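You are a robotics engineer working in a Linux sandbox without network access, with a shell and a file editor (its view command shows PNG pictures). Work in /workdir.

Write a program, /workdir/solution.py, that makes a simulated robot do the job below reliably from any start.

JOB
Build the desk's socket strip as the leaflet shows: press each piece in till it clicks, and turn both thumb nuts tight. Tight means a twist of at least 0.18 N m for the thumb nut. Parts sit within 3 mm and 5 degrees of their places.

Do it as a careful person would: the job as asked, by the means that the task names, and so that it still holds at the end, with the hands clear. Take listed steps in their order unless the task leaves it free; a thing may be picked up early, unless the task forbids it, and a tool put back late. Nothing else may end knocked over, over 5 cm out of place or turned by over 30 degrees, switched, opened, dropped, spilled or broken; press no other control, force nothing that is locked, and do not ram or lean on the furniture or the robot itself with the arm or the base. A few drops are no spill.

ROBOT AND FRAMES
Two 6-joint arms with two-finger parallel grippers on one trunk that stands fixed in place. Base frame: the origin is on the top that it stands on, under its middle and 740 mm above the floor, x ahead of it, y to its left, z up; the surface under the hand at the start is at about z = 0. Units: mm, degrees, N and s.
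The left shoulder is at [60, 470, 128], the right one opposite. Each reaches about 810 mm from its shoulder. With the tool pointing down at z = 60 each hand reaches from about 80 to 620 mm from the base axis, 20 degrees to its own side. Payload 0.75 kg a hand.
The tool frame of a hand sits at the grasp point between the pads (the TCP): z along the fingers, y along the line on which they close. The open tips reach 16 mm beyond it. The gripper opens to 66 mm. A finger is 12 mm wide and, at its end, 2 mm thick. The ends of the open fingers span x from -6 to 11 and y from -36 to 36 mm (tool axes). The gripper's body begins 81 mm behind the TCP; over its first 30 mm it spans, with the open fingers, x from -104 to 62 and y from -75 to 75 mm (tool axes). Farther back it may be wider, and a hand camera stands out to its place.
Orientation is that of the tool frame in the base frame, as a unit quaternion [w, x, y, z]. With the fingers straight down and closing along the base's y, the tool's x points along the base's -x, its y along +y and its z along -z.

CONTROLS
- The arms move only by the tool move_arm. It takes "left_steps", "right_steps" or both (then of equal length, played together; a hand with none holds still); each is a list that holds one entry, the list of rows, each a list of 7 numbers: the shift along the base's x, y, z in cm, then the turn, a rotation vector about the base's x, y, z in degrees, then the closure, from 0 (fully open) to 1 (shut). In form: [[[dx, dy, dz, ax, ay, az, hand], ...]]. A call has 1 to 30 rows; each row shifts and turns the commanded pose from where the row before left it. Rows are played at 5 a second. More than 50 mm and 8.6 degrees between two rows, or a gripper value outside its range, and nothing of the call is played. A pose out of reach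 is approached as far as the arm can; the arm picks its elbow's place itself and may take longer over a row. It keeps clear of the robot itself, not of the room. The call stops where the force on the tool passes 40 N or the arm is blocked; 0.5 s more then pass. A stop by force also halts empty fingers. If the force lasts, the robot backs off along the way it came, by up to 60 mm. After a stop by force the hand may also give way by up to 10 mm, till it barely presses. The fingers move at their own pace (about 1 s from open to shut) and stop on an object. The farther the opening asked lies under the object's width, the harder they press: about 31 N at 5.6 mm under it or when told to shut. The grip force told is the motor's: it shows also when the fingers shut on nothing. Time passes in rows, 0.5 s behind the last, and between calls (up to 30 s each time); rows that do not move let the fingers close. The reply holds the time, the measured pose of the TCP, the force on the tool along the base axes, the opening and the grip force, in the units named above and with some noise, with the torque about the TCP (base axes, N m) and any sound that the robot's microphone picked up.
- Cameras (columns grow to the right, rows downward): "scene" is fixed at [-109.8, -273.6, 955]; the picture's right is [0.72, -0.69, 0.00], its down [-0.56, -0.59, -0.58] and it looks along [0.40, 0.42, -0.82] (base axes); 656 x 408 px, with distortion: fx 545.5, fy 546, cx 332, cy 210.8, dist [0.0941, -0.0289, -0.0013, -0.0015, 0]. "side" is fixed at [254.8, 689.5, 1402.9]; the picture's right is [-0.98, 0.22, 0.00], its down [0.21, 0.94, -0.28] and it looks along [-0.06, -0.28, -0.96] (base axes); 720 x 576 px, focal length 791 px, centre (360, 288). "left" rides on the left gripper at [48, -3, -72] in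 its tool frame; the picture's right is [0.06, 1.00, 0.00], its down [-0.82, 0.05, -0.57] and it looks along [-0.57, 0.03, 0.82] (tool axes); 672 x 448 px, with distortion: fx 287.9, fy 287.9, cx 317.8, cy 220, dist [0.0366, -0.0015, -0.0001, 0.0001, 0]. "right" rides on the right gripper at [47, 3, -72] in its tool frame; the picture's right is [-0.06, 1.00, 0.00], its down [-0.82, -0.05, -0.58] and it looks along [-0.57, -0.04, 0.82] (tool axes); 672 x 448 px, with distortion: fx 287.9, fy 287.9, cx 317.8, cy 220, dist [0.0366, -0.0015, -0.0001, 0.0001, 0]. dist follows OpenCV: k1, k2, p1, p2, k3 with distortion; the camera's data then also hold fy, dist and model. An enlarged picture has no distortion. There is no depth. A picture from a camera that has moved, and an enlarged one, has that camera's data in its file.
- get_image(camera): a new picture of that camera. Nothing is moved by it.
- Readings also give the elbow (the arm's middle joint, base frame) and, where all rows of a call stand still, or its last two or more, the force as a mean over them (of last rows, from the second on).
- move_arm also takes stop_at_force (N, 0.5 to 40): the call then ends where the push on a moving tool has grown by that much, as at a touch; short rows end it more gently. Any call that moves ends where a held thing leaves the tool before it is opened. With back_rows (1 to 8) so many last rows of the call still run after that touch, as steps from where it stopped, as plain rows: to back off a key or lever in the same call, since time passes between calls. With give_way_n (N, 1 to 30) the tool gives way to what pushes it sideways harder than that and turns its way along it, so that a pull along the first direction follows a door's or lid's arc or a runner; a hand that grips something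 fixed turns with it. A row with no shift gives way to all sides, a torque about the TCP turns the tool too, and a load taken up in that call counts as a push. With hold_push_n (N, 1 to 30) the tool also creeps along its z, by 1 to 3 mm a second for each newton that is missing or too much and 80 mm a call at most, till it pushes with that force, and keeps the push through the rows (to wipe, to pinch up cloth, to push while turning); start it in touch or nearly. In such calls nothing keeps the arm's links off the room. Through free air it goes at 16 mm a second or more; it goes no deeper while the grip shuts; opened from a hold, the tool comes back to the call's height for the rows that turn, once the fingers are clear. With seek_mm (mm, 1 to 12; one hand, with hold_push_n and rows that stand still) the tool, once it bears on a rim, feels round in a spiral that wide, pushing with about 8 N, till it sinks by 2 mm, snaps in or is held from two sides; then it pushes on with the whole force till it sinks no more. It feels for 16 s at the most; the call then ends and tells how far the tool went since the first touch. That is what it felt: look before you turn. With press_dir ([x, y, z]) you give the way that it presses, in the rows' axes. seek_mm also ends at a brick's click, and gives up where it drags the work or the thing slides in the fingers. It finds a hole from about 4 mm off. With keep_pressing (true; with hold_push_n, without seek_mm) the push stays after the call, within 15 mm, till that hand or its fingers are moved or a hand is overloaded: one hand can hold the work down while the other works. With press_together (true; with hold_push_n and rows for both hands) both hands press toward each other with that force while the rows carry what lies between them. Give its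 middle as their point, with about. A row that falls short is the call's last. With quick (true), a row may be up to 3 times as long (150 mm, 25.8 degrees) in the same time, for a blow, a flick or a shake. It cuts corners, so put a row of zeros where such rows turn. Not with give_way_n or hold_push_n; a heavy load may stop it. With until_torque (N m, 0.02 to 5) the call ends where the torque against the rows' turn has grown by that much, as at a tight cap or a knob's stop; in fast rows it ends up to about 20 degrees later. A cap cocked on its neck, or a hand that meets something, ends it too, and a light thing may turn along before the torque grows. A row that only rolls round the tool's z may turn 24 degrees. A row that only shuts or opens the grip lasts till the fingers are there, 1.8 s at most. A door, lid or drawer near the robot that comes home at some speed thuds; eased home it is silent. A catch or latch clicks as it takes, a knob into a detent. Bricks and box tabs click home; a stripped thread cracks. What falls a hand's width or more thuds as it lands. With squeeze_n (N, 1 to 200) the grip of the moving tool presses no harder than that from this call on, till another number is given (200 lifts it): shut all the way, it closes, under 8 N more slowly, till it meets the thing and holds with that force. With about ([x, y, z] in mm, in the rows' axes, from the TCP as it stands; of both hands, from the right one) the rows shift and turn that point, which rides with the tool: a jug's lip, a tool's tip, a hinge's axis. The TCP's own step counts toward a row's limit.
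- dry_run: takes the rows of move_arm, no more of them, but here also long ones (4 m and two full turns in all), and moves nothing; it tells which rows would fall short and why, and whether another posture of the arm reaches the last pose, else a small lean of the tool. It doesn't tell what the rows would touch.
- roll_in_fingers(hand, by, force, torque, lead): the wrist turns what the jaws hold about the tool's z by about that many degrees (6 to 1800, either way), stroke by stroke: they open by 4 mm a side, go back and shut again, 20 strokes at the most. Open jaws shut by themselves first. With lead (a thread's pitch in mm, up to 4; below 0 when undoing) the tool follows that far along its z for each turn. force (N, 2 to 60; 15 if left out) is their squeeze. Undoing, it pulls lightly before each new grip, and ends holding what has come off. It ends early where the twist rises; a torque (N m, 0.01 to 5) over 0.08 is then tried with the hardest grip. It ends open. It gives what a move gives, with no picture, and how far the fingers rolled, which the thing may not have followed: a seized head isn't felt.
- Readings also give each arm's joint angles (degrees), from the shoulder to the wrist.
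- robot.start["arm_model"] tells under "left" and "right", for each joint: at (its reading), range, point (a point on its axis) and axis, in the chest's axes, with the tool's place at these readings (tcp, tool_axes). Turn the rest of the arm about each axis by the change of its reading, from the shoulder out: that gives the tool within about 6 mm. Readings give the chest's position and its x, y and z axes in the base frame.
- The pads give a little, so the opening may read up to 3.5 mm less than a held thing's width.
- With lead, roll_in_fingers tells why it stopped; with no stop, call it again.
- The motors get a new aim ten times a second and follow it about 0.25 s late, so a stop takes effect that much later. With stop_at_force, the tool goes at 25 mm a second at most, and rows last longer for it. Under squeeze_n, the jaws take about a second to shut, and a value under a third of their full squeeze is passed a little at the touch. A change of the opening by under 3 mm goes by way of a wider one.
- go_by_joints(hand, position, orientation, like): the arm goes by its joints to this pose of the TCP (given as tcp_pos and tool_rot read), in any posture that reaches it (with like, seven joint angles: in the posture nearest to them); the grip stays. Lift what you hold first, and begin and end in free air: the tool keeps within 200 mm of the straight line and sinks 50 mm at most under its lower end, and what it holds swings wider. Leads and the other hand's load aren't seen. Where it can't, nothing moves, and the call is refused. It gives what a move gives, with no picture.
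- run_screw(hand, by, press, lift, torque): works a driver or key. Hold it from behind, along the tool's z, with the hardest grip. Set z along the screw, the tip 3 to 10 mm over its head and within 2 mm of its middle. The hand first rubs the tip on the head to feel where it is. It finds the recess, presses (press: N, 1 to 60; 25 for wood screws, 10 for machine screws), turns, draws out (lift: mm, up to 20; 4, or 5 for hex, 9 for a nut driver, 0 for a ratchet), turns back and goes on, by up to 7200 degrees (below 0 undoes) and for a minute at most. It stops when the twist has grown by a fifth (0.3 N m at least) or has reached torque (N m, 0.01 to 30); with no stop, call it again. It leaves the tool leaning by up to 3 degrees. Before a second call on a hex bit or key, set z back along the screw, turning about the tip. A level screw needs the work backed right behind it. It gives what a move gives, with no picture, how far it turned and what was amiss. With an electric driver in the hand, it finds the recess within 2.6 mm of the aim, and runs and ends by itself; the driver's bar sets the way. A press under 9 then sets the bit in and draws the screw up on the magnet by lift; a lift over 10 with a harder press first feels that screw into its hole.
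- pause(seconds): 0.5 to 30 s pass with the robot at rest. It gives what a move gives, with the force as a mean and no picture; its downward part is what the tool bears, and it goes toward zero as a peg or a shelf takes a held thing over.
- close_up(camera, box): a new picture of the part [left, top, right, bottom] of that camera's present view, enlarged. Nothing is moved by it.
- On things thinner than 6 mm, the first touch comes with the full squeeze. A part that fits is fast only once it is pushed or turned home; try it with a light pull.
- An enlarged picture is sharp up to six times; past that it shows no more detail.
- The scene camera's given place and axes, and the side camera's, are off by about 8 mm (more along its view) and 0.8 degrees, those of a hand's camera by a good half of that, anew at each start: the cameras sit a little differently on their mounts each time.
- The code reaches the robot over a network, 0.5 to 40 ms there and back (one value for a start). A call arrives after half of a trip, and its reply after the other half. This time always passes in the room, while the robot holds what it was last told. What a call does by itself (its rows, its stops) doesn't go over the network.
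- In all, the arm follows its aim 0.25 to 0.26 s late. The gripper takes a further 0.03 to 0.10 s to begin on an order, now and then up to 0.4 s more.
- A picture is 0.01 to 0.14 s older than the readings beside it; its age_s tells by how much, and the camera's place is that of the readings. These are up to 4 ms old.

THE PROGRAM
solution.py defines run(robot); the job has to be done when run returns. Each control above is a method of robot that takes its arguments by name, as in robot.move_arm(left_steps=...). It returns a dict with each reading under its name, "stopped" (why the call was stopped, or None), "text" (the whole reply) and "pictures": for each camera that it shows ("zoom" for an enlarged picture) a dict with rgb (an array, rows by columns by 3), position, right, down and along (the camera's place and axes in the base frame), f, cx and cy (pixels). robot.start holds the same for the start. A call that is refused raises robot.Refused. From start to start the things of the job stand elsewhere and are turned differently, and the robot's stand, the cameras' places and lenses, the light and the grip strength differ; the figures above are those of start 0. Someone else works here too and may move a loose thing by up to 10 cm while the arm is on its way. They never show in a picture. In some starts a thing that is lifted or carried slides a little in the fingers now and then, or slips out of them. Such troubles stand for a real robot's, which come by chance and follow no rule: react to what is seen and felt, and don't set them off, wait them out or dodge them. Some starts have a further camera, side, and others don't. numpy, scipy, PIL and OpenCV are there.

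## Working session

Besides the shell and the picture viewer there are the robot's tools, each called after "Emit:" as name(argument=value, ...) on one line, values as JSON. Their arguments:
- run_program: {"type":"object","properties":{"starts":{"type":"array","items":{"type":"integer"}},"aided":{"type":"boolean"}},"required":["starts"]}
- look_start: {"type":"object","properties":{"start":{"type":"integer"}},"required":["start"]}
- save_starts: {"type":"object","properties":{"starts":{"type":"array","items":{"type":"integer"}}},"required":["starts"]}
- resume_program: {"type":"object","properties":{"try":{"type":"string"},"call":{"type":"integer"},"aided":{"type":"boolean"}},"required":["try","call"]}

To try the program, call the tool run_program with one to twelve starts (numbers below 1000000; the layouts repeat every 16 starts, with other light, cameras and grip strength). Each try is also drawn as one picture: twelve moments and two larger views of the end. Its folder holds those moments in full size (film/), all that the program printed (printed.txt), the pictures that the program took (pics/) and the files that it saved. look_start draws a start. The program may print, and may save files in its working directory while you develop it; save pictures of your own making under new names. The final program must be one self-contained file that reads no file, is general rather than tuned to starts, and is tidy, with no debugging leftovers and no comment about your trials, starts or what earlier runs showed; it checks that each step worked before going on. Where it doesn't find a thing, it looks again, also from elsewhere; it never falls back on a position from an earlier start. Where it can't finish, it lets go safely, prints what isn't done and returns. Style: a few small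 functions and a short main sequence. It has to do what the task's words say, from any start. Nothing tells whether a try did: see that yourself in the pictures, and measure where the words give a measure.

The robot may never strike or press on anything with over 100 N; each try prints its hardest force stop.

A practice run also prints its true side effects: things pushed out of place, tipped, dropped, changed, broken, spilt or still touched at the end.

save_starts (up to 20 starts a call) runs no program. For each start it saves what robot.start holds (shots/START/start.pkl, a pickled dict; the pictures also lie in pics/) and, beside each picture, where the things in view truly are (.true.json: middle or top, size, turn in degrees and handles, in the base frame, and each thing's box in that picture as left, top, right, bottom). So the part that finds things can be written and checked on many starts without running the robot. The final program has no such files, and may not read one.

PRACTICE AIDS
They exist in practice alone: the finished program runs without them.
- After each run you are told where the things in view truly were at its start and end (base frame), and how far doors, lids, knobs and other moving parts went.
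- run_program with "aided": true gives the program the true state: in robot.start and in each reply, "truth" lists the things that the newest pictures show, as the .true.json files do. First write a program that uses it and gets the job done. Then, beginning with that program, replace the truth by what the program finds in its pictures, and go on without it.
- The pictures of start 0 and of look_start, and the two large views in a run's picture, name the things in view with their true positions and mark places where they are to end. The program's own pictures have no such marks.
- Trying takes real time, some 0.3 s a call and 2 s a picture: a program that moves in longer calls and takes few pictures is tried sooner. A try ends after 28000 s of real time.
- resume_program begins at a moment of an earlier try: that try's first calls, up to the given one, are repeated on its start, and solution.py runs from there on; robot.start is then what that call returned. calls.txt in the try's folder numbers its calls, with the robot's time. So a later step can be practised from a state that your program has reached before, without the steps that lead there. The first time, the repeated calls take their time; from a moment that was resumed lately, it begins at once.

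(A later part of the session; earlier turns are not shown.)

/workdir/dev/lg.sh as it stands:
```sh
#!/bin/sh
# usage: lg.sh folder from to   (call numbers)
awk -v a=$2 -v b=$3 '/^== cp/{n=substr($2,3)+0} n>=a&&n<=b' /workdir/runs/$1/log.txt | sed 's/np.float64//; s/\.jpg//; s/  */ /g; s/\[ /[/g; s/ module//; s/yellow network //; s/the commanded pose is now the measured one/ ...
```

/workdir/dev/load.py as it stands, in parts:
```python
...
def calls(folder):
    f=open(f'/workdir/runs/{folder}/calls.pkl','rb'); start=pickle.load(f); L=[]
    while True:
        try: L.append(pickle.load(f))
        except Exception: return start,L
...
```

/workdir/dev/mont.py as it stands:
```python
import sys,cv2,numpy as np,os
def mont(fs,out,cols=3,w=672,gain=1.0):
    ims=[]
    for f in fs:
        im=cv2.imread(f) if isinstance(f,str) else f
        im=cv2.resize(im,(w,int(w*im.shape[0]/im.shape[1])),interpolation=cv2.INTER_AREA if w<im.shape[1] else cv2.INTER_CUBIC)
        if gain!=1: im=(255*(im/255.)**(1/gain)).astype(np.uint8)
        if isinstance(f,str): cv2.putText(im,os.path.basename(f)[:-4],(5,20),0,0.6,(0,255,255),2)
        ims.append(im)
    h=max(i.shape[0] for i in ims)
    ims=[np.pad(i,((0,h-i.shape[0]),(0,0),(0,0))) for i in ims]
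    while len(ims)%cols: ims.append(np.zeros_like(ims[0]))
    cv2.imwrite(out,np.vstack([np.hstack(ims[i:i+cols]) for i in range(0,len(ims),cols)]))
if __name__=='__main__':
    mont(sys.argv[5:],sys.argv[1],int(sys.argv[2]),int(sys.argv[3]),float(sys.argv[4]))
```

```bash
cd /workdir; cat src/d_arm.py src/f_plan.py src/h_grasp.py
```

```text
# ---------------------------------------------------------------- the arms

class Trouble(Exception):
    """A step did not go as planned."""


class Arm:
    """One arm. `joints` are as the motors tell them; tool poses are the true ones, as far as known."""

    LIMITS = np.array([[-150, -80, 16, -165, 16, -168], [150, 76, 138, 165, 120, 168]])
    # What the readings may be off by: per joint, per joint and load, and from posture to posture.
    DOUBT = spread(1.5, 1.5, 1.5, 3, 3, 2, 0.01, 1, 2, 2, 2, 0.01, 1.2, 1.2, 1.2, 0.5, 0.5, 0.3)

    def __init__(self, robot, side):
        self.robot, self.side = robot, side
        model = robot.start["arm_model"][side]
        points = np.array([model["point"][1], model["point"][3], model["point"][5], model["tcp"]])
        self.shoulder = points[0] + robot.start["chest position"]
        self.links = norm(np.diff(points, axis=0), axis=1)
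        self.errors, self.play = np.zeros(18), np.zeros(6)
        self.closure, self.held, self.grasp, self.width, self.pickup, self.misses = 0.0, None, None, 0, None, 0
        self.mount, self.table_tone, self.clicks = np.eye(4), None, 0
        self.take(robot.start)
        self.last_look = self.joints
        self.lens = View(robot.start["pictures"][side], self.camera_in_tool(robot.start["pictures"][side]))
        self.mounted = self.find_mount()

    def chain(self, joints):
        """The frames of the six joints; the last one is the tool's."""
        frames = [pose(place=self.shoulder)]
        lengths = 0, 0, self.links[0], self.links[1], 0, self.links[2]
        for axis, length, angle in zip("zyyzyz", lengths, np.moveaxis(joints, -1, 0)):
            frames.append(frames[-1] @ shift(z=length) @ turn(axis, angle))
        return frames[1:]

    def solve(self, tool):
        """The joint angles for a tool pose, or for an array of them."""
        upper, fore, hand = self.links
        x, y, z = np.moveaxis(tool[..., :3, 3] - hand * tool[..., :3, 2] - self.shoulder, -1, 0)
        elbow = np.arccos(np.clip((x * x + y * y + z * z - upper ** 2 - fore ** 2) / (2 * upper * fore), -1, 1))
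        lean = np.arctan2(np.hypot(x, y), z) - np.arctan2(fore * np.sin(elbow), upper + fore * np.cos(elbow))
        base = np.arctan2(y, x)
        rest = turn("y", -np.degrees(lean + elbow)) @ turn("z", -np.degrees(base)) @ tool
        wrist = (np.arctan2(rest[..., 1, 2], rest[..., 0, 2]), np.radians(tilt(rest)),
                 np.arctan2(rest[..., 2, 1], -rest[..., 2, 0]))
        return np.degrees(np.stack([base, lean, elbow, *wrist], -1))

    def effects(self, joints):
        """How each of the errors moves the tool in this posture."""
        frames = np.array(self.chain(joints))
        axes, origins = frames[range(6), :3, [2, 1, 1, 2, 1, 2]], frames[:, :3, 3]
        moves = np.c_[np.radians(np.cross(axes, origins[5] - origins)), axes].T
        loads = np.cross(axes, apply(frames[5], [0, 0, -120]) - origins)[:, 2] / 300
        return np.c_[moves, moves * loads, np.eye(6)]

    def tool_at(self, joints):
        return nudge(self.chain(joints)[5], self.effects(joints) @ self.errors)

    def joints_for(self, tool):
        joints = self.solve(tool)
        for _ in range(3):
            joints = self.solve(nudge(tool, -self.effects(joints) @ self.errors))
        return joints

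    @property
    def tool(self):
        return self.tool_at(self.joints)

    @property
    def empty(self):
        """Whether the fingers have shut past what they were holding."""
        return self.gap < max(self.width - 6, 1.5)

    def take(self, reply):
        """Takes in the readings of a reply."""
        w, x, y, z = reply[self.side + "_tool_rot"]
        self.reading = pose(Rotation.from_quat([x, y, z, w]).as_matrix(), reply[self.side + "_tcp_pos"])
        self.joints, self.gap = self.solve(self.reading), reply[self.side + "_finger_gap"]
        self.force = np.array(reply[self.side + "_contact_force"])
        self.twist = -self.reading[:3, 2] @ reply[self.side + "_wrist_torque"]
        heard = str(reply.get("heard"))
        self.clicks += ("snap" in heard or "click" in heard) - ("pop" in heard)
        if reply.get("stopped"):
            self.play = np.zeros(6)
        return reply

    def camera_in_tool(self, picture):
        axes = Rotation.from_matrix(np.c_[picture["right"], picture["down"], picture["along"]]).as_matrix()
        return self.mount @ inv(self.reading) @ pose(axes, picture["position"])

    def photograph(self, points=None):
        """A picture enlarged on these points of the tool frame, and the camera's pose in that frame."""
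        corner, size = np.zeros(2), self.lens.size
        if points is not None:
            pixels = self.lens.project(points).clip(0, size)
            size = size * np.clip((np.ptp(pixels, axis=0) / size).max(), 0.2, 1)
            corner = ((pixels.min(0) + pixels.max(0) - size) / 2).clip(0, self.lens.size - size)
        reply = self.robot.close_up(camera=self.side, box=[int(n) for n in (*corner, *(corner + size))])
        return reply["pictures"]["zoom"], self.camera_in_tool(reply["pictures"]["zoom"])

    def find_mount(self):
        """Works out from the open fingers in the picture where the camera really sits."""
        view = View(*self.photograph())
        guesses = [pose(place=view.camera[:3, 2] * depth) for depth in range(-15, 16, 3)]
        fit = locate(view, fingers(66), guesses, spread(6, 6, 6, 0.2, 0.2, 0.2))
        if fit and fit.score > 0.8:
            self.mount, self.lens.camera = inv(fit.pose), inv(fit.pose) @ self.lens.camera
        return bool(fit and fit.score > 0.8)

    def send(self, steps, **options):
        rows = [[*(step[:3] / 10).tolist(), *step[3:].tolist(), self.closure] for step in steps]
        return self.take(self.robot.move_arm(**{self.side + "_steps": [rows]}, **options))

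    def aim(self, joints):
        """The pose to ask for, so that the joints come to rest at these angles despite their friction."""
        out = 0.0028 * norm(self.chain(joints)[4][:2, 3] - self.shoulder[:2])
        return self.chain(joints + self.play * [0.12, 0.75 * out, 0.2, 0.2, 0.15, 0.1] - [0, out, 0, 0, 0, 0])[5]

    def follow(self, path, **options):
        """Moves through a list of postures, one a row. Raises Trouble if the arm is stopped."""
        steps, last, aim = [], self.joints, self.aim(self.joints)
        for joints in path:
            self.play = np.clip(self.play + (joints - last) / 0.02, -1, 1)
            last, before, aim = joints, aim, self.aim(joints)
            step = step_to(aim, before)
            pieces = int(max(norm(step[:3]) / 49, norm(step[3:]) / 8.5)) + 1
            steps += [step / pieces] * pieces
        steps.append(np.zeros(6))
        for first in range(0, len(steps), 30):
            reply = self.send(steps[first:first + 30], **options)
            if reply["stopped"]:
                raise Trouble(f"the {self.side} arm was stopped: {reply['stopped']}")
        if "out of reach" in reply["text"] and norm(step_to(self.chain(last)[5], self.reading)) > 6:
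            raise Trouble(f"the {self.side} arm fell short")

    def glide(self, *goals, pace=12, **options):
        """Moves the tool in straight lines, `pace` mm a row."""
        path, start = [], self.tool
        for goal in goals:
            step = step_to(goal, start)
            count = int(max(norm(step[:3]) / pace, norm(step[3:]) / 5)) + 1
            path += [self.joints_for(nudge(start, step * (k + 1) / count)) for k in range(count)]
            start = goal
        if (abs(np.diff([self.joints] + path, axis=0)) > 40).any():
            raise Trouble(f"the {self.side} wrist cannot follow")
        self.follow(path, **options)

    def inch(self, goal, within=0.7):
        """Closes in on a pose from above, in steps that the joints' friction lets through without overshoot.

        Ends when the pads, or the corners of what is held, have got there, or at a touch. Gives the distance left.
        """
        marks = apply(inv(self.grasp), self.held.shape.corners) if self.held else rect(0, self.gap) @ np.eye(2, 3) + PAD
        drop, force = max(self.tool[2, 3] - goal[2, 3], 0) + 8, self.force
        for _ in range(12):
            miss, step = apply(goal, marks) - apply(self.tool, marks), step_to(goal, self.tool)
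            if norm(miss[:, :2], axis=1).max() < within and step[2] > -1.2 or norm(self.force - force) > 12:
                break
            step[2] = np.clip(step[2], -min(drop, 4), 0)
            drop += step[2]
            if self.send([step / max(1, norm(step[:2]) / 8, norm(step[3:]) / 4)])["stopped"]:
                raise Trouble(f"the {self.side} arm was stopped")
        return norm(step_to(goal, self.tool)[:3])

    def roll(self, angle, pace, **options):
        """Turns the last joint alone, `pace` degrees a row. Gives the reason if that ends early."""
        count = int(abs(angle) / pace) + 1
        step = np.r_[0, 0, 0, self.aim(self.joints)[:3, 2] * angle / count]
        return self.send([step] * count + [np.zeros(6)], **options)["stopped"]

    def grip(self, gap, wait=True):
        self.closure = float(np.clip(1 - gap / 66, 0, 1))
        if wait:
            self.send([np.zeros(6)] * 2)

    def press(self, force, **options):
        """Presses straight down, and then takes the load off again."""
        self.send([np.zeros(6)] * 15, hold_push_n=force, press_dir=[0, 0, -1], **options)
        self.send([np.zeros(6)] * 10, hold_push_n=1, press_dir=[0, 0, -1])

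    def ease(self, tools):
        """How awkward tool poses are for this arm; infinite where it cannot take them."""
        joints = self.solve(tools) - self.errors[:6]
        margin = np.minimum(joints - self.LIMITS[0], self.LIMITS[1] - joints)
        body = hand_balls(66)[:15]
        lowest = (tools[..., 2, :3] @ body[:, :3].T + tools[..., 2, 3:] - body[:, 3]).min(-1)
        outward = tools[..., :2, 3] - 60 * tools[..., :2, 2] - self.shoulder[:2]
        off_mount = norm(outward, axis=-1) > np.clip(145 + 50 * abs((unit(outward) * tools[..., :2, 1]).sum(-1)), 156, 180)
        cost = 3 * np.exp(-abs(margin) / 10).sum(-1) + ((180 - tilt(tools)) / 25) ** 2 + 6 * np.exp(-abs(lowest) / 8)
        return np.where((margin.min(-1) > 0) & (lowest > 4) & off_mount, cost, np.inf)


# ---------------------------------------------------------------- moving without touching anything

def room(scene, arm, tools, gap, ignoring=(), load=None):
    """For each tool pose, how far the hand, the forearm and the points `load` stay from everything else."""
    balls = hand_balls(round(gap))
    if load is not None:
        balls = np.r_[balls, level(load, 0)]
    frames = arm.chain(arm.solve(tools))
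    elbow, wrist = frames[2][:, None, :3, 3], frames[4][:, None, :3, 3]
    forearm = wrist + np.linspace(0.2, 1, 7)[:, None] * (elbow - wrist)
    points = np.concatenate([apply(tools, balls[:, :3]), forearm], 1)
    radii = np.r_[balls[:, 3], [32] * 7] + np.zeros(points.shape[:2])
    free = np.minimum(points[..., 2] - radii + 1, 40)
    for shape, at in scene.obstacles(*ignoring) + scene.unknown:
        corners = apply(at, shape.corners)
        reach = radii[..., None] + 40
        near = ((points > corners.min(0) - reach) & (points < corners.max(0) + reach)).all(2)
        if near.any():
            free[near] = np.minimum(free[near], shape.distance(apply(inv(at), points[near])) - radii[near])
    jutting = [0, 6, 10, 13, 14]
    own = norm(points[:, jutting, None] - forearm[:, None], axis=3) - radii[:, jutting, None] - 25
    return np.minimum(free.min(1), own.min((1, 2)))


def load_points(part, grasp):
    """Points on a held part's edges, in the tool frame."""
    return apply(inv(grasp), np.r_[part.shape.corners, part.shape.edges[::4, :3]])


def raised(arm, tool, height, pull):
    """The posture with the tool lifted to a height, and drawn toward the shoulder as far as that needs."""
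    inward = unit((arm.shoulder - tool[:3, 3]) * [1, 1, 0])
    for extra in range(0, 200, 20):
        joints = arm.joints_for(pose(place=inward * (pull + extra) + UP * max(height - tool[2, 3], 0)) @ tool)
        if joints[2] > 12:
            break
    return np.clip(joints, arm.LIMITS[0] - 4, arm.LIMITS[1] + 4)


def sweep_through(arm, stops):
    """Postures, one a row, that ease from each stop to the next."""
    path = []
    for start, end in zip(stops, stops[1:]):
        step = step_to(arm.chain(end)[5], arm.chain(start)[5])
        count = 1.4 * max(norm(step[:3]) / 38, norm(step[3:]) / 7.5, abs(end - start).max() / 9)
        if count > 0.05:
            shares = (1 - np.cos(np.linspace(0, np.pi, int(count) + 3)[1:])) / 2
            path += list(start + shares[:, None] * (end - start))
    return np.array(path or stops[-1:])


def travel(scene, arm, goal):
    """Takes the tool to a pose in free air, on the lowest way that keeps clear of everything."""
    load = load_points(arm.held, arm.grasp) if arm.held else None
    start, end, best = arm.tool, arm.joints_for(goal), (-np.inf, None)
    for height, pull in [(0, 0)] + [(height, pull) for pull in (0, 80) for height in (90, 120, 160, 220, 300)]:
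        stops = [arm.joints, raised(arm, start, height, pull), raised(arm, goal, height, pull), end]
        path = sweep_through(arm, stops if height else stops[::3])
        checked = np.linspace(np.r_[[arm.joints], path[:-1]], path, 2, endpoint=False, axis=1).reshape(-1, 6)
        tools = np.array([arm.tool_at(joints) for joints in [*checked, end]])
        free = room(scene, arm, tools, max(arm.gap, 66 * (1 - arm.closure)), [arm.held], load)
        need = [free[k] + 0.15 * norm(tools[:, :3, 3] - tools[k, :3, 3], axis=1) - 2 for k in (0, -1)]
        spare = (free - np.minimum(np.minimum(*need), 18)).min()
        best = max(best, (spare, path), key=lambda option: option[0])
        if spare >= 0:
            break
    if best[0] < -8:
        raise Trouble(f"there is no clear way for the {arm.side} hand")
    arm.follow(best[1])


def park(scene, arm):
    """Takes the arm out of the way, over to its own side."""
    goal = pose(place=arm.shoulder + [250, 0, 130]) @ turn("y", 180)
    if norm(goal[:3, 3] - arm.tool[:3, 3]) > 40:
        travel(scene, arm, goal)


def take_turn(scene, arm):
    scene.active = arm
    for other in scene.arms:
        if other is not arm:
            park(scene, other)


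def view_from(scene, arm, target, eyes, wide=None, points=None):
    """A picture of the target from the first of these places that the camera can get to, or None.

    Its long side is laid along `wide` where possible, and it is enlarged on `points`, if these are given.
    """
    ray = pose(place=arm.lens.camera[:3, 3]) @ turn("y", -18)
    for eye in eyes:
        x, y, z = unit(np.subtract(target, eye))
        aimed = pose(place=eye) @ turn("z", np.degrees(np.arctan2(y, x))) @ turn("y", np.degrees(np.arccos(z)))
        tools = aimed @ turn("z", np.arange(0, 360, 15)) @ inv(ray)
        cost = arm.ease(tools) + abs(arm.solve(tools) - arm.joints).max(1) / 40
        cost += 0 if wide is None else 12 * (1 - (tools[:, :3, 1] @ wide) ** 2)
        cost[room(scene, arm, tools, 66) < 20] = np.inf
        if np.isfinite(cost.min()):
            take_turn(scene, arm)
            if not arm.held and room(scene, arm, arm.tool[None], 66) > 3:
                arm.grip(66, wait=False)
            travel(scene, arm, tools[cost.argmin()])
            return scene.snap(arm, points)
    return None


# ---------------------------------------------------------------- choosing grasps

RELAY = 14  # the cost of putting a part down and gripping it anew


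def lifted(tools, height=45):
    """Tool poses drawn upward, or backward as far as one finger lies under the other."""
    across = tools[..., :3, 1]
    return pose(place=height * unit(UP - across * across[..., 2:] - tools[..., :3, 2] * abs(across[..., 2:]))) @ tools


def reach_cost(arm, tools):
    cost = np.full(tools.shape[:-2], np.inf)
    near = (tilt(tools) > 110 - 16 * abs(tools[..., 2, 1])) & (norm(tools[..., :3, 3] - arm.shoulder, axis=-1) < 820)
    cost[near] = arm.ease(tools[near]) + arm.ease(lifted(tools[near])) / 3
    return cost


def grip_cost(scene, arm, part, tools, gaps):
    """How awkward and how cramped it is to be at a part with these tool poses and openings."""
    cost, gaps = reach_cost(arm, tools), np.minimum(gaps, 66) + np.zeros(tools.shape[:-2])
    for gap in np.unique(gaps[np.isfinite(cost)]):
        chosen = np.isfinite(cost) & (gaps == gap)
        free = room(scene, arm, tools[chosen], gap, [part])
        cost[chosen] += np.select([free > 0.5, free > -2], [6 * np.exp(-abs(free) / 3), 35], np.inf)
    return cost


def blindness(arm, part, grasps):
    """The cost of grasps from which the camera sees a tall part end on, or its seat edge on."""
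    slant = np.degrees(np.arccos(-grasps[:, 2, :3] @ unit(PAD - arm.lens.camera[:3, 3])))
    return (part.shape.radius / 13) ** 2 * np.exp(-(slant / 15) ** 2) + 8 * (slant > 82)


def seat_options(scene, arm, part, grasps, widths, slack=0):
    """For each grasp, the cost of its best free seat, and that seat in the trough's frame.

    With `slack`, the tool may lean by so many more degrees, and stop so many mm short of home.
    """
    seats = np.concatenate([seat @ part.twins for seat in part.seats])
    tools = (shift(z=slack) @ scene.trough.pose @ seats)[:, None] @ grasps
    upright = 180 - tilt(grasps) <= part.lean + 4 + slack
    cost = np.full(tools.shape[:2], np.inf)
    cost[:, upright] = grip_cost(scene, arm, part, tools[:, upright], widths[upright] + 6)
    cost += ((180 - tilt(tools)) / 35) ** 2 + blindness(arm, part, grasps) * part.clicks
    return cost.min(0), seats[cost.argmin(0)]


def leaning(tools):
    """A quick guess at the cost of holding the tool like this close to the table."""
    able = tilt(tools) > np.where(tools[..., 2, 3] > 70, 94, 118)
    return np.where(able, ((180 - tilt(tools)) / 20) ** 2 + 30 * abs(tools[..., 2, 1]), np.inf)


def relay_guess(part, onward):
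    """For each grasp, about what it costs to put the part down and go on from there."""
    tools = np.array([part.lying(rest) for rest in part.rests])[:, None, None] @ part.releases[:, :, None] @ part.grasps
    return RELAY + (leaning(tools).min(1) + onward.min(1, keepdims=True)).min(0)


def stopovers(scene, part):
    """For each way that a part can lie, free places to put it down and what it would cost to go on from them."""
    grid = level(np.mgrid[120:480:30, -190:570:30].reshape(2, -1).T + [0, scene.block.pose[1, 3]], 8)
    free, spots = scene.spare_room(part, grid), []
    for index in np.argsort(-free):
        if not spots or free[index] > min(part.shape.radius, 40) + 12 and norm(grid[index] - spots, axis=1).min() > 55:
            spots.append(grid[index])
    poses = np.array([[shift(x, y) @ turn("z", angle) @ part.lying(rest) for x, y, _ in spots for angle in range(0, 360, 30)]
                      for rest in part.rests])
    onward = (200 if part.long else 100) + norm(poses[..., :3, 3] - scene.trough.pose[:3, 3], axis=2) / 20
    seating = [seat_options(scene, arm, part, part.grasps, part.widths)[0] for arm in scene.arms]
    for lying, costs in zip(poses, onward):
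        for arm, seat_cost in zip(scene.arms, seating):
            cost = np.minimum(seat_cost, relay_guess(part, onward) + 5) + 3 * part.ranks
            for index in np.argsort(cost + leaning(lying[0] @ part.grasps))[:32]:
                tools = lying @ part.grasps[index]
                better = reach_cost(arm, tools) + cost[index] < costs - 1
                taken = grip_cost(scene, arm, part, tools[better], part.widths[index] + 14) + cost[index]
                costs[better] = np.minimum(costs[better], taken)
    spine = between([-STUD, 0, 0], [STUD, 0, 0], 20) if part.long else np.zeros((1, 3))
    free = scene.spare_room(part, apply(poses[0], spine).reshape(-1, 3)).reshape(-1, len(spine)).min(1)
    cramped = 12 * np.exp((30 - free) / 25) + 200 * (free < 40) * part.long
    return poses, onward + cramped + 4 * (abs(poses - poses[0])[..., 2, 2] > 0.5)


def stopover_option(scene, arm, part, grasp, width, poses, onward):
    """The cost of the best stopover for a grasp, and the part's pose there."""
    poses, rests = poses[:, None] @ part.releases[:, :, None], np.arange(len(poses))
    poses = poses[rests, leaning(poses[:, :, 0] @ grasp).argmin(1)]
    best = rests[:, None], np.argsort(reach_cost(arm, poses @ grasp) + onward)[:, :16]
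    cost = grip_cost(scene, arm, part, poses[best] @ grasp, width + 14) + onward[best] + RELAY
    return cost.min(), poses[best].reshape(-1, 4, 4)[cost.argmin()]


def choose_grasp(scene, part):
    """The arm, and the number of its grasp, that bring the part to its seat with the least trouble."""
    taking = np.max([[grip_cost(scene, arm, part, part.pose @ part.grasps, part.widths + opening) + 3 * part.ranks
                      + 2 * (arm is not scene.active) for arm in scene.arms] for opening in (14, 2)], axis=0)
    totals = taking.copy()
    for arm, total, able in zip(scene.arms, totals, np.isfinite(taking)):
        total[able] += seat_options(scene, arm, part, part.grasps[able], part.widths[able])[0]
    if totals.min() > RELAY + 14:
        poses, onward = stopovers(scene, part)
        for arm, total, cost, hope in zip(scene.arms, totals, taking, taking + relay_guess(part, onward)):
            for index in np.argsort(hope)[:min(np.isfinite(hope).sum(), 24)]:
                relay = stopover_option(scene, arm, part, part.grasps[index], part.widths[index], poses, onward)[0]
                total[index] = min(total[index], cost[index] + relay)
    if np.isinf(totals.min()):
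        part.refute(tumbled=True)
        raise Trouble(f"neither hand can get at the {part.name}")
    side, index = np.unravel_index(totals.argmin(), totals.shape)
    return scene.arms[side], index
```

```bash
cd /workdir; ls runs/035_start93 | head -5; ls runs/035_start93 | grep cp | sort -V | tail -30 | tr '\n' ' '; grep -n '^== cp' runs/035_start93/log.txt | tail -20; cat runs/035_start93/printed.txt | tail -20
```

```text
calls.pkl
calls.txt
cp1007.pkl
cp1014.pkl
cp1028.pkl
cp678.pkl cp689.pkl cp708.pkl cp709.pkl cp722.pkl cp732.pkl cp741.pkl cp778.pkl cp799.pkl cp814.pkl cp823.pkl cp833.pkl cp837.pkl cp851.pkl cp859.pkl cp909.pkl cp958.pkl cp1007.pkl cp1014.pkl cp1028.pkl cp1037.pkl cp1087.pkl cp1093.pkl cp1099.pkl cp1105.pkl cp1110.pkl cp1120.pkl cp1128.pkl cp1136.pkl cp1146.pkl 635:== cp823 cpu=53 black charger
646:== cp833 cpu=53 black charger
651:== cp837 cpu=53 black charger
655:== cp851 cpu=78 black charger
666:== cp859 cpu=78 black charger
683:== cp909 cpu=80 black charger
703:== cp958 cpu=81 black charger
723:== cp1007 cpu=83 black charger
726:== cp1014 cpu=83 black charger
730:== cp1028 cpu=106 black charger
741:== cp1037 cpu=106 black charger
759:== cp1087 cpu=108 black charger
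766:== cp1093 cpu=108 black charger
774:== cp1099 cpu=108 black charger
781:== cp1105 cpu=109 black charger
788:== cp1110 cpu=109 black charger
794:== cp1120 cpu=110 black charger
805:== cp1128 cpu=111 black charger
811:== cp1136 cpu=112 black charger
822:== cp1146 cpu=112 black charger
Trouble: the grey fuse module is not where it was.
Trouble: the black charger does not sit in the fingers as it should.
Trouble: the black charger did not go in.
Trouble: the black charger did not go in.
Trouble: the black charger did not go in.
Trouble: the black charger did not go in.
Trouble: the right arm fell short.
Trouble: the right arm fell short.
Trouble: the right arm fell short.
Trouble: the right arm fell short.
Not fitted: black charger.
```

```bash
cd /workdir; dev/lg.sh 035_start93 799 1150 150
```

```text
== cp799 cpu=51 black charger
 fetch #799 t=1215.0 black charger [304.7 -238.3 9.4] yaw -120 tilt 90
 f803_286 black charger s0.83 c1.00 sh1.00 m5.8 [5.1 6.2 -0.3 -0.4 -1. -0.1]
 f803_287 black charger s0.54 c0.97 sh0.69 m1.8 [3.9 12.7 -1.1 0.1 -0. 0. ]
 f803_288 black charger s0.67 c1.00 sh1.00 m4.1 [5.5 6.1 -1.2 0. -0.3 0.2]
 f803_289 black charger s0.38 c0.96 sh0.91 m0.6 [3.9 12.8 -0.4 0.1 -0.1 0. ]
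 f805_290 black charger s0.77 c1.00 sh1.00 m5.6 [0.6 -0.6 0.6 -0.2 -0.3 0.1]
 f805_291 black charger s0.20 c0.91 sh0.82 m-1.0 [0.6 3.4 -0. -0.3 0.1 -4.6]
 f805_292 black charger s0.62 c1.00 sh1.00 m3.9 [0.5 -0.6 0.5 -0.1 -0.2 0.1]
 f805_293 black charger s0.40 c0.92 sh0.84 m1.0 [0. 5.3 -0.2 -0. -0.2 0.2]
 -> [('right', 'width', (37.0), 'gap', 36.2, 'lean', 40)]
== cp814 cpu=51 black charger
 f815_294 black charger s0.83 c1.00 sh0.93 m5.8 [1.1 -0.2 -0.2 -4.2 -6.4 1. ]
 set_down #815 t=1236.7 right
 f818_295 black charger s0.78 c0.94 sh0.95 m5.2 [-0. 0.5 -2.1 0.3 0.6 -0. ]
 f818_296 black charger s0.78 c0.94 sh0.94 m5.3 [-0.1 0.4 -2.1 0.3 0.6 -0.1]
 #820 {'hold_push_n': 2} t: 1254.5 | mean force: [-0.35, -0.99, 3.54] | finger_gap: 36.1
== cp823 cpu=53 black charger
 fetch #823 t=1259.7 black charger [360. 7.5 9.5] yaw 30 tilt 90
 f826_297 black charger s0.89 c1.00 sh0.89 m5.4 [-2.2 2.5 0.7 1.8 1. -1.6]
 f826_298 black charger s0.35 c0.87 sh1.00 m0.0 [0.1 9. 1.6 0.4 0.3 -2.4]
 f826_299 black charger s0.83 c0.99 sh0.81 m5.4 [-3.1 3.1 0.2 0.6 0.3 -1.6]
 f826_300 black charger s0.34 c0.86 sh1.00 m-0.1 [-9. 3.3 1.5 0.3 0.5 -1.8]
 f828_301 black charger s0.98 c0.89 sh1.00 m6.1 [-0.7 1.6 1.8 0.2 0.1 0.1]
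 f828_302 black charger s0.49 c0.74 sh0.65 m-0.0 [-2.9 -6.7 3.9 0.6 0.7 4.6]
 f828_303 black charger s0.72 c0.89 sh1.00 m3.9 [-0.7 1.8 1.8 -0. 0. -0. ]
 f828_304 black charger s0.38 c0.77 sh0.76 m-0.4 [-3.5 -4.6 2.5 0.5 0.1 3.3]
 -> [('right', 'width', (37.0), 'gap', 7.6, 'lean', 40)]
== cp833 cpu=53 black charger
 f834_305 black charger s0.43 c0.13 sh0.38 m-1.9 [-0.5 0.7 7.6 -2.5 -1.9 -0.2]
 f834_306 black charger s0.49 c1.00 sh0.98 m0.7 [-9.4 16. -43.2 -25.2 -14.2 0.4]
 recover #834 t=1275.9 right
 #835 t: 1276.7 | mean force: [-0.34, -0.28, -1.77] | finger_gap: 0.0 | stopped in row 1: the held thing left the tool
== cp837 cpu=53 black charger
 search #837 t=1279.3 black charger [358.5 7.4 20. ] yaw 29 tilt 90 MISSING
 find black charger [359.1 9.4 9.5] yaw 28 tilt 90
 study True black charger [359. 8.6 9.4] yaw 28 tilt 90 15.9
== cp851 cpu=78 black charger
 fetch #851 t=1329.1 black charger [359. 8.6 9.4] yaw 28 tilt 90
 f853_307 black charger s0.89 c1.00 sh0.91 m5.7 [-2. 1.4 -0.7 1.2 0.4 0.5]
 f853_308 black charger s0.34 c0.87 sh1.00 m0.0 [-0. 8.9 -0.4 -0.1 -0. -0.3]
 f853_309 black charger s0.80 c1.00 sh0.80 m5.3 [-2.3 2.4 -1. 0.3 -0. 0.4]
 f853_310 black charger s0.33 c0.87 sh1.00 m-0.0 [-0.1 8.9 -0.6 0.1 -0.1 -0.4]
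 f855_311 black charger s0.97 c0.93 sh1.00 m6.3 [-1.5 1.1 1.3 -0.1 -0.1 0.1]
 f855_312 black charger s0.46 c0.77 sh0.67 m-0.0 [-4.1 -5.6 3.1 0.5 0.4 5.5]
 f855_313 black charger s0.73 c0.94 sh1.00 m4.3 [-1.5 1.2 1.4 -0.1 -0.1 0.1]
 f855_314 black charger s0.46 c0.86 sh0.79 m0.8 [-3.8 -5.6 1.7 0.2 -0.1 1.3]
 -> [('right', 'width', (37.0), 'gap', 36.2, 'lean', 40)]
== cp859 cpu=78 black charger
 f860_315 black charger s0.81 c0.98 sh0.99 m5.1 [-0. -0. 1.2 -0.4 0.2 0.8]
 line_up #860 t=1348.0 right
 f863_316 black charger s0.81 c0.63 sh0.99 m3.7 [-0.7 -0.7 -2.1 -0.3 0.7 0.6]
 f863_317 trough s0.77 c0.91 sh0.18 m7.0 [-2. 1.3 0.7 0.9 -1. -0.3]
 f865_318 black charger s0.83 c0.49 sh1.00 m3.5 [0.5 -0.1 -0.6 -0.4 0.3 -0.4]
 f865_319 trough s0.64 c0.82 sh0.19 m5.0 [0.2 0.4 0.1 0.2 -0.6 -0. ]
 f878_320 black charger s0.82 c0.48 sh0.99 m3.4 [-0.2 -0. 0.2 -0. -0. 0. ]
 f878_321 trough s0.64 c0.85 sh0.19 m5.9 [0.1 0. -0. 0.2 -0. 0. ]
 -> (array([-0.7, 0.5, 26.7, -0.7, -0.9, 0. ]), 'lean', 50)
 press_in #890 t=1375.5 right
 #903 {'hold_push_n': 5} t: 1384.7 | finger_gap: 36.2 | right hand out of reach, approached as far as the arm can: row 1 (row 1: the arm would meet th
 #905 {'hold_push_n': 15, 'seek_mm': 3} t: 1398.0 | mean force: [-0.05, -0.42, 0.1] | finger_gap: 36.2 | right hand out of reach, approached as far as
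 f907_322 black charger s0.83 c0.46 sh1.00 m3.4 [-0. -0.2 -0.3 -0.2 0. -0.2]
 f907_323 trough s0.63 c0.88 sh0.21 m6.3 [0.1 0.1 0.2 0.1 0.1 0. ]
!! #907 Trouble('the black charger did not go in')
 recover #907 t=1398.7 right
== cp909 cpu=80 black charger
 f910_324 black charger s0.83 c0.57 sh0.98 m3.5 [-0.6 0.8 1.3 -0. -0.6 -0.3]
 line_up #910 t=1401.3 right
 f912_325 black charger s0.80 c0.50 sh0.98 m3.1 [0.4 -0.2 -0. -0.4 -0.1 -0.1]
 f912_326 black charger s0.72 c0.94 sh0.95 m3.6 [10.5 2.1 -2.6 4.3 -17.2 0.1]
 f912_327 trough s0.65 c0.81 sh0.17 m4.5 [-0.2 0.5 -0. 0.3 -0.9 -0.2]
 f914_328 black charger s0.82 c0.50 sh0.99 m3.4 [-0. -0.4 -0.5 -0.3 -0. -0.1]
 f914_329 trough s0.66 c0.83 sh0.19 m5.8 [0.2 0.2 -0. 0.2 -0.3 -0. ]
 f927_330 black charger s0.76 c0.48 sh1.00 m2.7 [0. -0.4 0.8 -1.1 -0.6 -0.2]
 f927_331 black charger s0.73 c0.94 sh0.95 m3.7 [10.3 2.2 -2.5 4.3 -17.2 0.1]
 f927_332 trough s0.63 c0.75 sh0.20 m5.2 [0.4 0.5 -0. 0.1 -0.2 -0. ]
 -> (array([-0.3, -0.1, 20.6, -0. , -0.1, 0. ]), 'lean', 50)
 press_in #939 t=1421.8 right
 #952 {'hold_push_n': 5} t: 1431.0 | finger_gap: 36.2 | right hand out of reach, approached as far as the arm can: row 1 (row 1: the arm would meet th
 #954 {'hold_push_n': 15, 'seek_mm': 4} t: 1445.9 | mean force: [-1.1, -2.06, 5.88] | finger_gap: 36.2 | right hand out of reach, approached as far as
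 f956_333 black charger s0.70 c0.41 sh0.92 m2.0 [-0.3 -0.2 0.8 -0.2 0.1 0. ]
 f956_334 black charger s0.71 c0.95 sh0.85 m3.5 [10.2 2.3 -2.7 4.5 -16.9 -0.2]
 f956_335 trough s0.59 c0.77 sh0.24 m2.9 [-0.1 0.4 1.2 0.1 0.8 0.1]
!! #956 Trouble('the black charger did not go in')
 recover #956 t=1448.4 right
== cp958 cpu=81 black charger
 f959_336 black charger s0.80 c0.50 sh0.98 m3.0 [0.3 0.7 -1. 1.2 0.5 0. ]
 f959_337 black charger s0.71 c0.96 sh0.95 m3.6 [10.7 2.3 -3.5 4.6 -17.2 0.1]
 line_up #959 t=1451.2 right
 f961_338 black charger s0.81 c0.51 sh0.98 m3.3 [-0.4 0.3 -0.2 0. 0.2 0.1]
 f961_339 trough s0.63 c0.71 sh0.17 m3.1 [-0.1 0. -0.4 0.1 -0.9 -0.2]
 f963_340 black charger s0.80 c0.50 sh1.00 m3.0 [0.8 0.1 -0.5 1.5 0.8 0.8]
 f963_341 trough s0.61 c0.78 sh0.21 m5.0 [0.6 0.4 0.1 0.2 -0.2 0.1]
 f976_342 black charger s0.80 c0.48 sh1.00 m2.8 [-0.8 -0.1 -0.3 0.9 0.3 0.5]
 f976_343 black charger s0.72 c0.94 sh0.97 m3.8 [9.4 2.4 -2.3 4.1 -18.1 -0.5]
 f976_344 trough s0.63 c0.79 sh0.19 m5.2 [-0.2 -0. -0.2 0.1 -0.2 -0. ]
 -> (array([-1.5, -0.3, 27.1, -0.7, 2.3, 1.4]), 'lean', 51)
 press_in #988 t=1471.5 right
 #1001 {'hold_push_n': 5} t: 1480.7 | finger_gap: 36.2 | right hand out of reach, approached as far as the arm can: row 1 (row 1: the arm would meet t
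 #1003 {'hold_push_n': 15, 'seek_mm': 5} t: 1494.3 | mean force: [0.04, -1.01, 0.15] | finger_gap: 36.2 | right hand out of reach, approached as far a
 f1005_345 black charger s0.78 c0.46 sh1.00 m2.7 [-0.6 0.3 2.6 -0.1 -1.3 0. ]
 f1005_346 black charger s0.71 c0.93 sh0.98 m3.6 [10.3 2.9 -1.4 3.9 -18.3 -1. ]
 f1005_347 trough s0.61 c0.84 sh0.21 m5.6 [0.2 -0. 0.2 0.1 0.1 0.1]
!! #1005 Trouble('the black charger did not go in')
 recover #1005 t=1495.0 right
== cp1007 cpu=83 black charger
 put_back #1007 t=1497.8 right
 #1011 {'hold_push_n': 2} t: 1511.0 | mean force: [0.21, 0.08, 2.37] | finger_gap: 36.2
== cp1014 cpu=83 black charger
 search #1014 t=1516.1 black charger [356.8 10.8 12.2] yaw 28 tilt 91 MISSING
 find black charger [357.7 9.6 9.2] yaw 27 tilt 92
 study True black charger [358. 8.9 9.4] yaw 27 tilt 90 16.1
== cp1028 cpu=106 black charger
 fetch #1028 t=1570.9 black charger [358. 8.9 9.4] yaw 27 tilt 90
 f1030_348 black charger s0.90 c1.00 sh0.89 m5.7 [-2.1 1.2 -0.6 1.2 0.4 0.5]
 f1030_349 black charger s0.33 c0.86 sh1.00 m0.0 [0.6 7.8 0.1 0.1 -0.2 0.1]
 f1030_350 black charger s0.82 c1.00 sh0.70 m5.2 [-2.4 2.2 -1. 0.2 -0.1 0.5]
 f1030_351 black charger s0.34 c0.86 sh1.00 m0.1 [0.5 7.8 0. -0. -0.1 -0.3]
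 f1032_352 black charger s0.97 c0.93 sh1.00 m6.4 [-1.5 0.8 0.9 -0.2 -0.1 0.1]
 f1032_353 black charger s0.49 c0.76 sh0.68 m0.2 [-4. -7.2 3.1 0.7 0.5 4.1]
 f1032_354 black charger s0.73 c0.96 sh1.00 m4.4 [-1.5 1. 1. -0.2 -0.2 0.1]
 f1032_355 black charger s0.48 c0.77 sh0.78 m0.1 [-4.6 -6.2 3.1 0.5 0.6 4.6]
 -> [('right', 'width', (37.0), 'gap', 35.7, 'lean', 39)]
== cp1037 cpu=106 black charger
 f1038_356 black charger s0.80 c0.98 sh1.00 m4.9 [-0.6 0.8 2. -0. 0.3 0.6]
 f1038_357 black charger s0.80 c0.98 sh1.00 m5.0 [-0.6 0.8 2. -0. 0.3 0.6]
 line_up #1038 t=1589.5 right
 f1041_358 black charger s0.85 c0.55 sh0.99 m3.7 [-0.7 -0.4 -2.3 0. 0.9 0.2]
 f1041_359 trough s0.71 c0.86 sh0.18 m5.6 [-0.3 1.6 0.4 1. -1. -0.1]
 f1043_360 black charger s0.84 c0.50 sh0.99 m3.6 [0.2 -0.2 -0.3 -0.4 0. -0.1]
 f1043_361 trough s0.61 c0.83 sh0.18 m4.5 [0.3 0.4 -0.3 0.2 -0.4 -0. ]
 f1056_362 black charger s0.84 c0.49 sh0.99 m3.6 [0. -0.1 0.1 -0. 0.1 -0. ]
 f1056_363 trough s0.61 c0.83 sh0.18 m5.2 [0.1 0.1 0.1 0.1 -0.1 0.1]
 -> (array([0.1, -0.4, 30.7, -0.5, -0.4, -0. ]), 'lean', 51)
 press_in #1068 t=1616.9 right
 #1081 {'hold_push_n': 5} t: 1626.1 | finger_gap: 35.7 | right hand out of reach, approached as far as the arm can: row 1 (row 1: the arm would meet t
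 #1083 {'hold_push_n': 15, 'seek_mm': 3} t: 1639.3 | mean force: [-0.01, 0.17, -0.39] | finger_gap: 35.7 | right hand out of reach, approached as far 
 f1085_364 black charger s0.84 c0.49 sh0.99 m3.5 [-0.1 -0.2 -0.4 0. -0. -0.2]
 f1085_365 trough s0.61 c0.84 sh0.18 m5.3 [-0.1 -0.1 -0.2 0. -0. -0. ]
!! #1085 Trouble('the black charger did not go in')
 recover #1085 t=1640.0 right
== cp1087 cpu=108 black charger
 f1088_366 black charger s0.84 c0.59 sh0.98 m3.6 [-0.2 0.9 1.7 -0.3 -0.8 -0.2]
 line_up #1088 t=1642.7 right
 f1090_367 black charger s0.80 c0.52 sh0.99 m3.1 [0.3 -0.7 -1.3 0.6 0.9 0.4]
 f1090_368 trough s0.66 c0.73 sh0.17 m4.1 [0. 0.6 -0.1 0.4 -0.8 -0.1]
!! #1091 Trouble('the right arm fell short')
 recover #1091 t=1645.2 right
== cp1093 cpu=108 black charger
 f1094_369 black charger s0.80 c0.62 sh0.99 m3.5 [-0.2 0.5 0.4 0.6 -0.1 0.4]
 f1094_370 black charger s0.75 c0.90 sh0.95 m3.7 [17. 3.8 1. 6.5 -32.8 -0.4]
 line_up #1094 t=1647.7 right
 f1096_371 black charger s0.81 c0.51 sh0.99 m3.4 [0.1 -0.1 -0.4 -0.4 -0. -0.2]
 f1096_372 trough s0.63 c0.76 sh0.16 m3.7 [0.2 0.9 -0.1 0.3 -0.8 0. ]
!! #1097 Trouble('the right arm fell short')
 recover #1097 t=1650.1 right
== cp1099 cpu=108 black charger
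 f1100_373 black charger s0.81 c0.60 sh0.99 m3.7 [-0.2 -0.1 0.4 0.6 -0.2 0.2]
 line_up #1100 t=1652.5 right
 f1102_374 black charger s0.81 c0.52 sh0.99 m3.4 [-0.1 -0.2 -0.4 -0.6 0.2 -0.2]
 f1102_375 trough s0.63 c0.73 sh0.16 m3.8 [0.4 0.6 -0.2 0.3 -0.7 -0. ]
!! #1103 Trouble('the right arm fell short')
 recover #1103 t=1654.8 right
== cp1105 cpu=109 black charger
 f1106_376 black charger s0.83 c0.62 sh0.99 m3.8 [0.5 0.5 0.4 0.5 -0.3 0.2]
 line_up #1106 t=1657.3 right
 f1108_377 black charger s0.82 c0.51 sh0.99 m3.4 [0. -0.3 -0.5 -0.4 0.4 -0.2]
 f1108_378 trough s0.59 c0.75 sh0.16 m3.2 [0.7 0.8 -0.2 0.3 -0.7 0. ]
!! #1109 Trouble('the right arm fell short')
 recover #1109 t=1659.6 right
== cp1110 cpu=109 black charger
 f1111_379 black charger s0.84 c0.51 sh0.98 m3.6 [-0.2 0.2 -0.1 -0.3 -0. -0.2]
 set_down #1111 t=1660.5 right
 f1115_380 black charger s0.80 c0.95 sh1.00 m4.6 [-1.9 0.7 -0.7 -0.7 1.1 -1.4]
 f1115_381 black charger s0.81 c0.95 sh1.00 m4.7 [-1.8 0.7 -0.7 -0.6 1. -1.2]
 #1117 {'hold_push_n': 2} t: 1681.4 | mean force: [-0.59, 0.02, 3.33] | finger_gap: 35.7
== cp1120 cpu=110 black charger
 fetch #1120 t=1686.6 black charger [120. -203.6 9.5] yaw -120 tilt 90
 f1123_382 black charger s0.81 c1.00 sh1.00 m5.7 [-0. 0.9 -1.4 -0.4 -0.6 1.2]
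 f1123_383 black charger s0.41 c0.98 sh0.94 m1.0 [-2. 7.3 -2.5 -0.1 0. 1.3]
 f1123_384 black charger s0.64 c1.00 sh1.00 m3.8 [-0.1 0.6 -1.8 -0.1 -0.2 1.1]
 f1123_385 black charger s0.36 c0.98 sh0.97 m0.6 [-1.6 7. -2.3 -0.2 0.1 1.7]
 f1125_386 black charger s0.78 c1.00 sh1.00 m5.5 [0.6 -0.9 1.2 0.1 -0. 0. ]
 f1125_387 black charger s0.41 c0.90 sh0.83 m1.0 [0.6 4.4 -0.8 0. 0.1 -0.2]
 f1125_388 black charger s0.61 c1.00 sh1.00 m3.8 [0.8 -1.1 0.8 0.1 -0.2 0.1]
 f1125_389 black charger s0.41 c0.91 sh0.75 m1.0 [-4.1 -3.8 -0.5 0. 0.2 -0.3]
 -> [('right', 'width', (37.0), 'gap', 36.1, 'lean', 40)]
== cp1128 cpu=111 black charger
 f1129_390 black charger s0.84 c1.00 sh0.91 m5.8 [1.4 -0.7 -0.9 -4. -7. -0.3]
 set_down #1129 t=1702.2 right
 f1131_391 black charger s0.77 c0.98 sh1.00 m5.3 [-0. 2.1 -0.7 10.1 0.1 0.1]
 f1131_392 black charger s0.72 c0.97 sh0.92 m4.6 [-0.3 -1.4 -4.5 -1.3 -0.5 0.6]
 #1133 {'hold_push_n': 2} t: 1713.7 | mean force: [-0.26, -2.86, 2.9] | finger_gap: 36.1
== cp1136 cpu=112 black charger
 fetch #1136 t=1718.8 black charger [120. -203.6 9.5] yaw 180 tilt 90
 f1138_393 black charger s0.74 c1.00 sh1.00 m5.1 [1. -3.9 -1.2 -0.2 -0.1 0.2]
 f1138_394 black charger s0.39 c0.91 sh0.93 m0.5 [5.6 -0.4 -3.1 0.2 0.2 -0.2]
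 f1138_395 black charger s0.59 c1.00 sh1.00 m3.5 [1. -3.9 -1.3 0.1 0. 0.1]
 f1138_396 black charger s0.36 c0.90 sh0.88 m0.6 [-4.4 0.2 0. -0.2 0.1 -0.5]
 f1140_397 black charger s0.79 c0.98 sh1.00 m5.6 [-0.1 -0.5 0.9 -0.3 -0. -0.1]
 f1140_398 black charger s0.39 c0.91 sh0.88 m0.6 [4.9 -5. -0. 0.1 0.1 -0.4]
 f1140_399 black charger s0.64 c0.98 sh1.00 m4.0 [-0. -0.8 0.5 -0.3 -0. -0.2]
 f1140_400 black charger s0.41 c0.90 sh0.76 m0.9 [-4.8 2.7 -0.7 0.3 0. -0.3]
 -> [('right', 'width', (37.0), 'gap', 35.7, 'lean', 39)]
== cp1146 cpu=112 black charger
 f1147_401 black charger s0.86 c0.87 sh0.95 m5.7 [-0.1 -0.4 -0.4 -7.3 0.2 -0.1]
 set_down #1147 t=1727.4 right
 f1149_402 black charger s0.81 c0.94 sh0.97 m5.3 [0.3 0. 0.2 0.1 0.2 0. ]
 #1151 {'hold_push_n': 2} t: 1734.9 | mean force: [0.16, 0.78, 3.11] | finger_gap: 35.7
END 1155 1744.6
```

```bash
cd /workdir/dev; cat load.py | head -30; cat cpl.py; cat p4.py; cat t67.py; python3 - <<'E'
import sys; sys.path.insert(0,'/workdir/dev')
from load import calls
c=calls('035_start93')
print(type(c), len(c), type(c[0]))
for n in (903,905,1091):
    x=c[n-1] 
    print(n, [type(k) for k in x] if not isinstance(x,dict) else x.keys())
    r=x[-1] if not isinstance(x,dict) else x
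    print(r['text'][:900])
E
```

```text
import os; os.environ.setdefault('OMP_NUM_THREADS','1'); os.environ.setdefault('OPENBLAS_NUM_THREADS','1')
import glob,sys,pickle,time,json; sys.path.insert(0,'/workdir/dev')
for f in sorted(glob.glob(os.environ.get('SRC','/workdir/src')+'/[a-y]_*.py')): exec(compile(open(f).read(),f,'exec'))
from mont import mont
np.set_printoptions(suppress=True,linewidth=200,precision=2)
cv2.setNumThreads(1)
def truth(st):
    T={}
    for f in glob.glob(f'/workdir/shots/{st}/pics/*.true.json'):
        for t in json.load(open(f))['things']: T[(t['name'],tuple(t['centre']))]=t
    return list(T.values())
def draw(view,rgb,items,gain=1.4,im=None,col=(255,0,255)):
    if im is None: im=(255*(rgb[:,:,::-1]/255.)**(1/gain)).astype(np.uint8).copy()
    for sh,T in items:
        for u in view.project(apply(T,edges_seen(view,sh,T)[0])): cv2.circle(im,tuple((u*16).astype(int)),9,col,-1,cv2.LINE_AA,4)
    return im
def versus(thing,tr):
    c=[t for t in tr if thing.name in t['name']]
    if thing.pose is None or not c: return None
    t=min(c,key=lambda t:norm(thing.pose[:3,3]-t['centre'])); d=thing.pose[:3,3]-t['centre']; d[2]+=12*(thing.name=='trough')+2*('switch' in thing.name)
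    return np.r_[d,(np.degrees(np.arctan2(thing.pose[1,0],thing.pose[0,0]))-t['yaw']+90)%180-90 if thing.turns<3 else 0]
def calls(folder):
    f=open(f'/workdir/runs/{folder}/calls.pkl','rb'); start=pickle.load(f); L=[]
    while True:
        try: L.append(pickle.load(f))
        except Exception: return start,L
def unpack(r):
    r=dict(r); r['pictures']={k:{**p,'rgb':cv2.imdecode(p['rgb'],1)} for k,p in r['pictures'].items()}; return r
class Shown:
    reply=None
# loads a checkpoint into the current source
from load import *
import load
def restore(folder,cp):
    G=load.__dict__; src=open('/workdir/dev/dbg.py').read()
    a=src.index('def object_of'); b=src.index('def checkpoint'); c=src.index('def patch'); d=src.index('_run, _Scene')
    G['CUR']={'robot':None}; exec(src[a:b]+src[c:d],G)
    sc=G['object_of'](pickle.load(open(f'/workdir/runs/{folder}/cp{cp}.pkl','rb')),{}); G['patch'](sc); sc.fixtures[0]=(robot_shape(),np.eye(4)); return sc

def run(robot):
    import re, pickle
    arm = Arm(robot, "left"); out = []
    for roll in range(-165, 166, 30):
        home = shift(arm.shoulder[0] + 260, arm.shoulder[1], 220) @ turn("y", 180) @ turn("z", roll)
        arm.follow(sweep_through(arm, [arm.joints, arm.solve(home)]))
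        for lean, z in ((0, 36), (10, 36), (20, 36), (30, 36), (20, 20), (20, 70), (-15, 36)):
            goal = shift(arm.shoulder[0] + 245, arm.shoulder[1], z) @ turn("y", 180 + lean) @ turn("z", roll)
            s = step_to(goal, arm.aim(arm.joints)); rows = [[*(s[:3] / 10).tolist(), *s[3:].tolist(), 0.1]] + [[-0.5, 0, 0, 0, 0, 0, 0.1]] * 29
            t = robot.dry_run(left_steps=[rows])["text"]; out.append((roll, lean, z, t))
    print(out[0][3]); pickle.dump(out, open("probe.pkl", "wb"))
from cpl import *
import re
out=pickle.load(open('../runs/034_start0/probe.pkl','rb')); sc=restore('033_start64',126); arm=sc.arms[0]
for t in sc.things: t.pose=None
arm.errors[:]=0; T={}
for roll,lean,z,t in out:
    m=re.search(r'\(row (\d+): ([^;]*); short by ([\d.]+)',t); r=245-5*(int(m[1])-1)+float(m[3]) if m else 0
    rs=np.arange(245,90,-2.); tools=np.array([shift(arm.shoulder[0]+q,arm.shoulder[1],z)@turn('y',180+lean)@turn('z',roll) for q in rs])
    ok=grip_cost(sc,arm,None,tools,59)<30
    T.setdefault((lean,z),[]).append('%3.0f%s/%3.0f'%(r,' ' if m and 'body' in m[2] else '*',rs[ok].min() if ok.any() else 0))
print('      ',' '.join('%8d'%r for r in range(-165,166,30)))
for k,v in T.items(): print('%3d %3d'%k,' '.join(v))
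print({re.search(r'\(row (\d+): ([^;]*)',t[3])[2] for t in out if '(row' in t[3]})
<class 'tuple'> 2 <class 'dict'>Traceback (most recent call last):
  File "<stdin>", line 6, in <module>
IndexError: tuple index out of range
```

```bash
cd /workdir; ls runs/035_start93/film; ls runs/035_start93/*.png | head
```

```text
00_0s.png
01_64s.png
02_112s.png
03_186s.png
04_297s.png
05_413s.png
06_632s.png
07_830s.png
08_1022s.png
09_1260s.png
10_1474s.png
11_1745s.png
runs/035_start93/film.png
```

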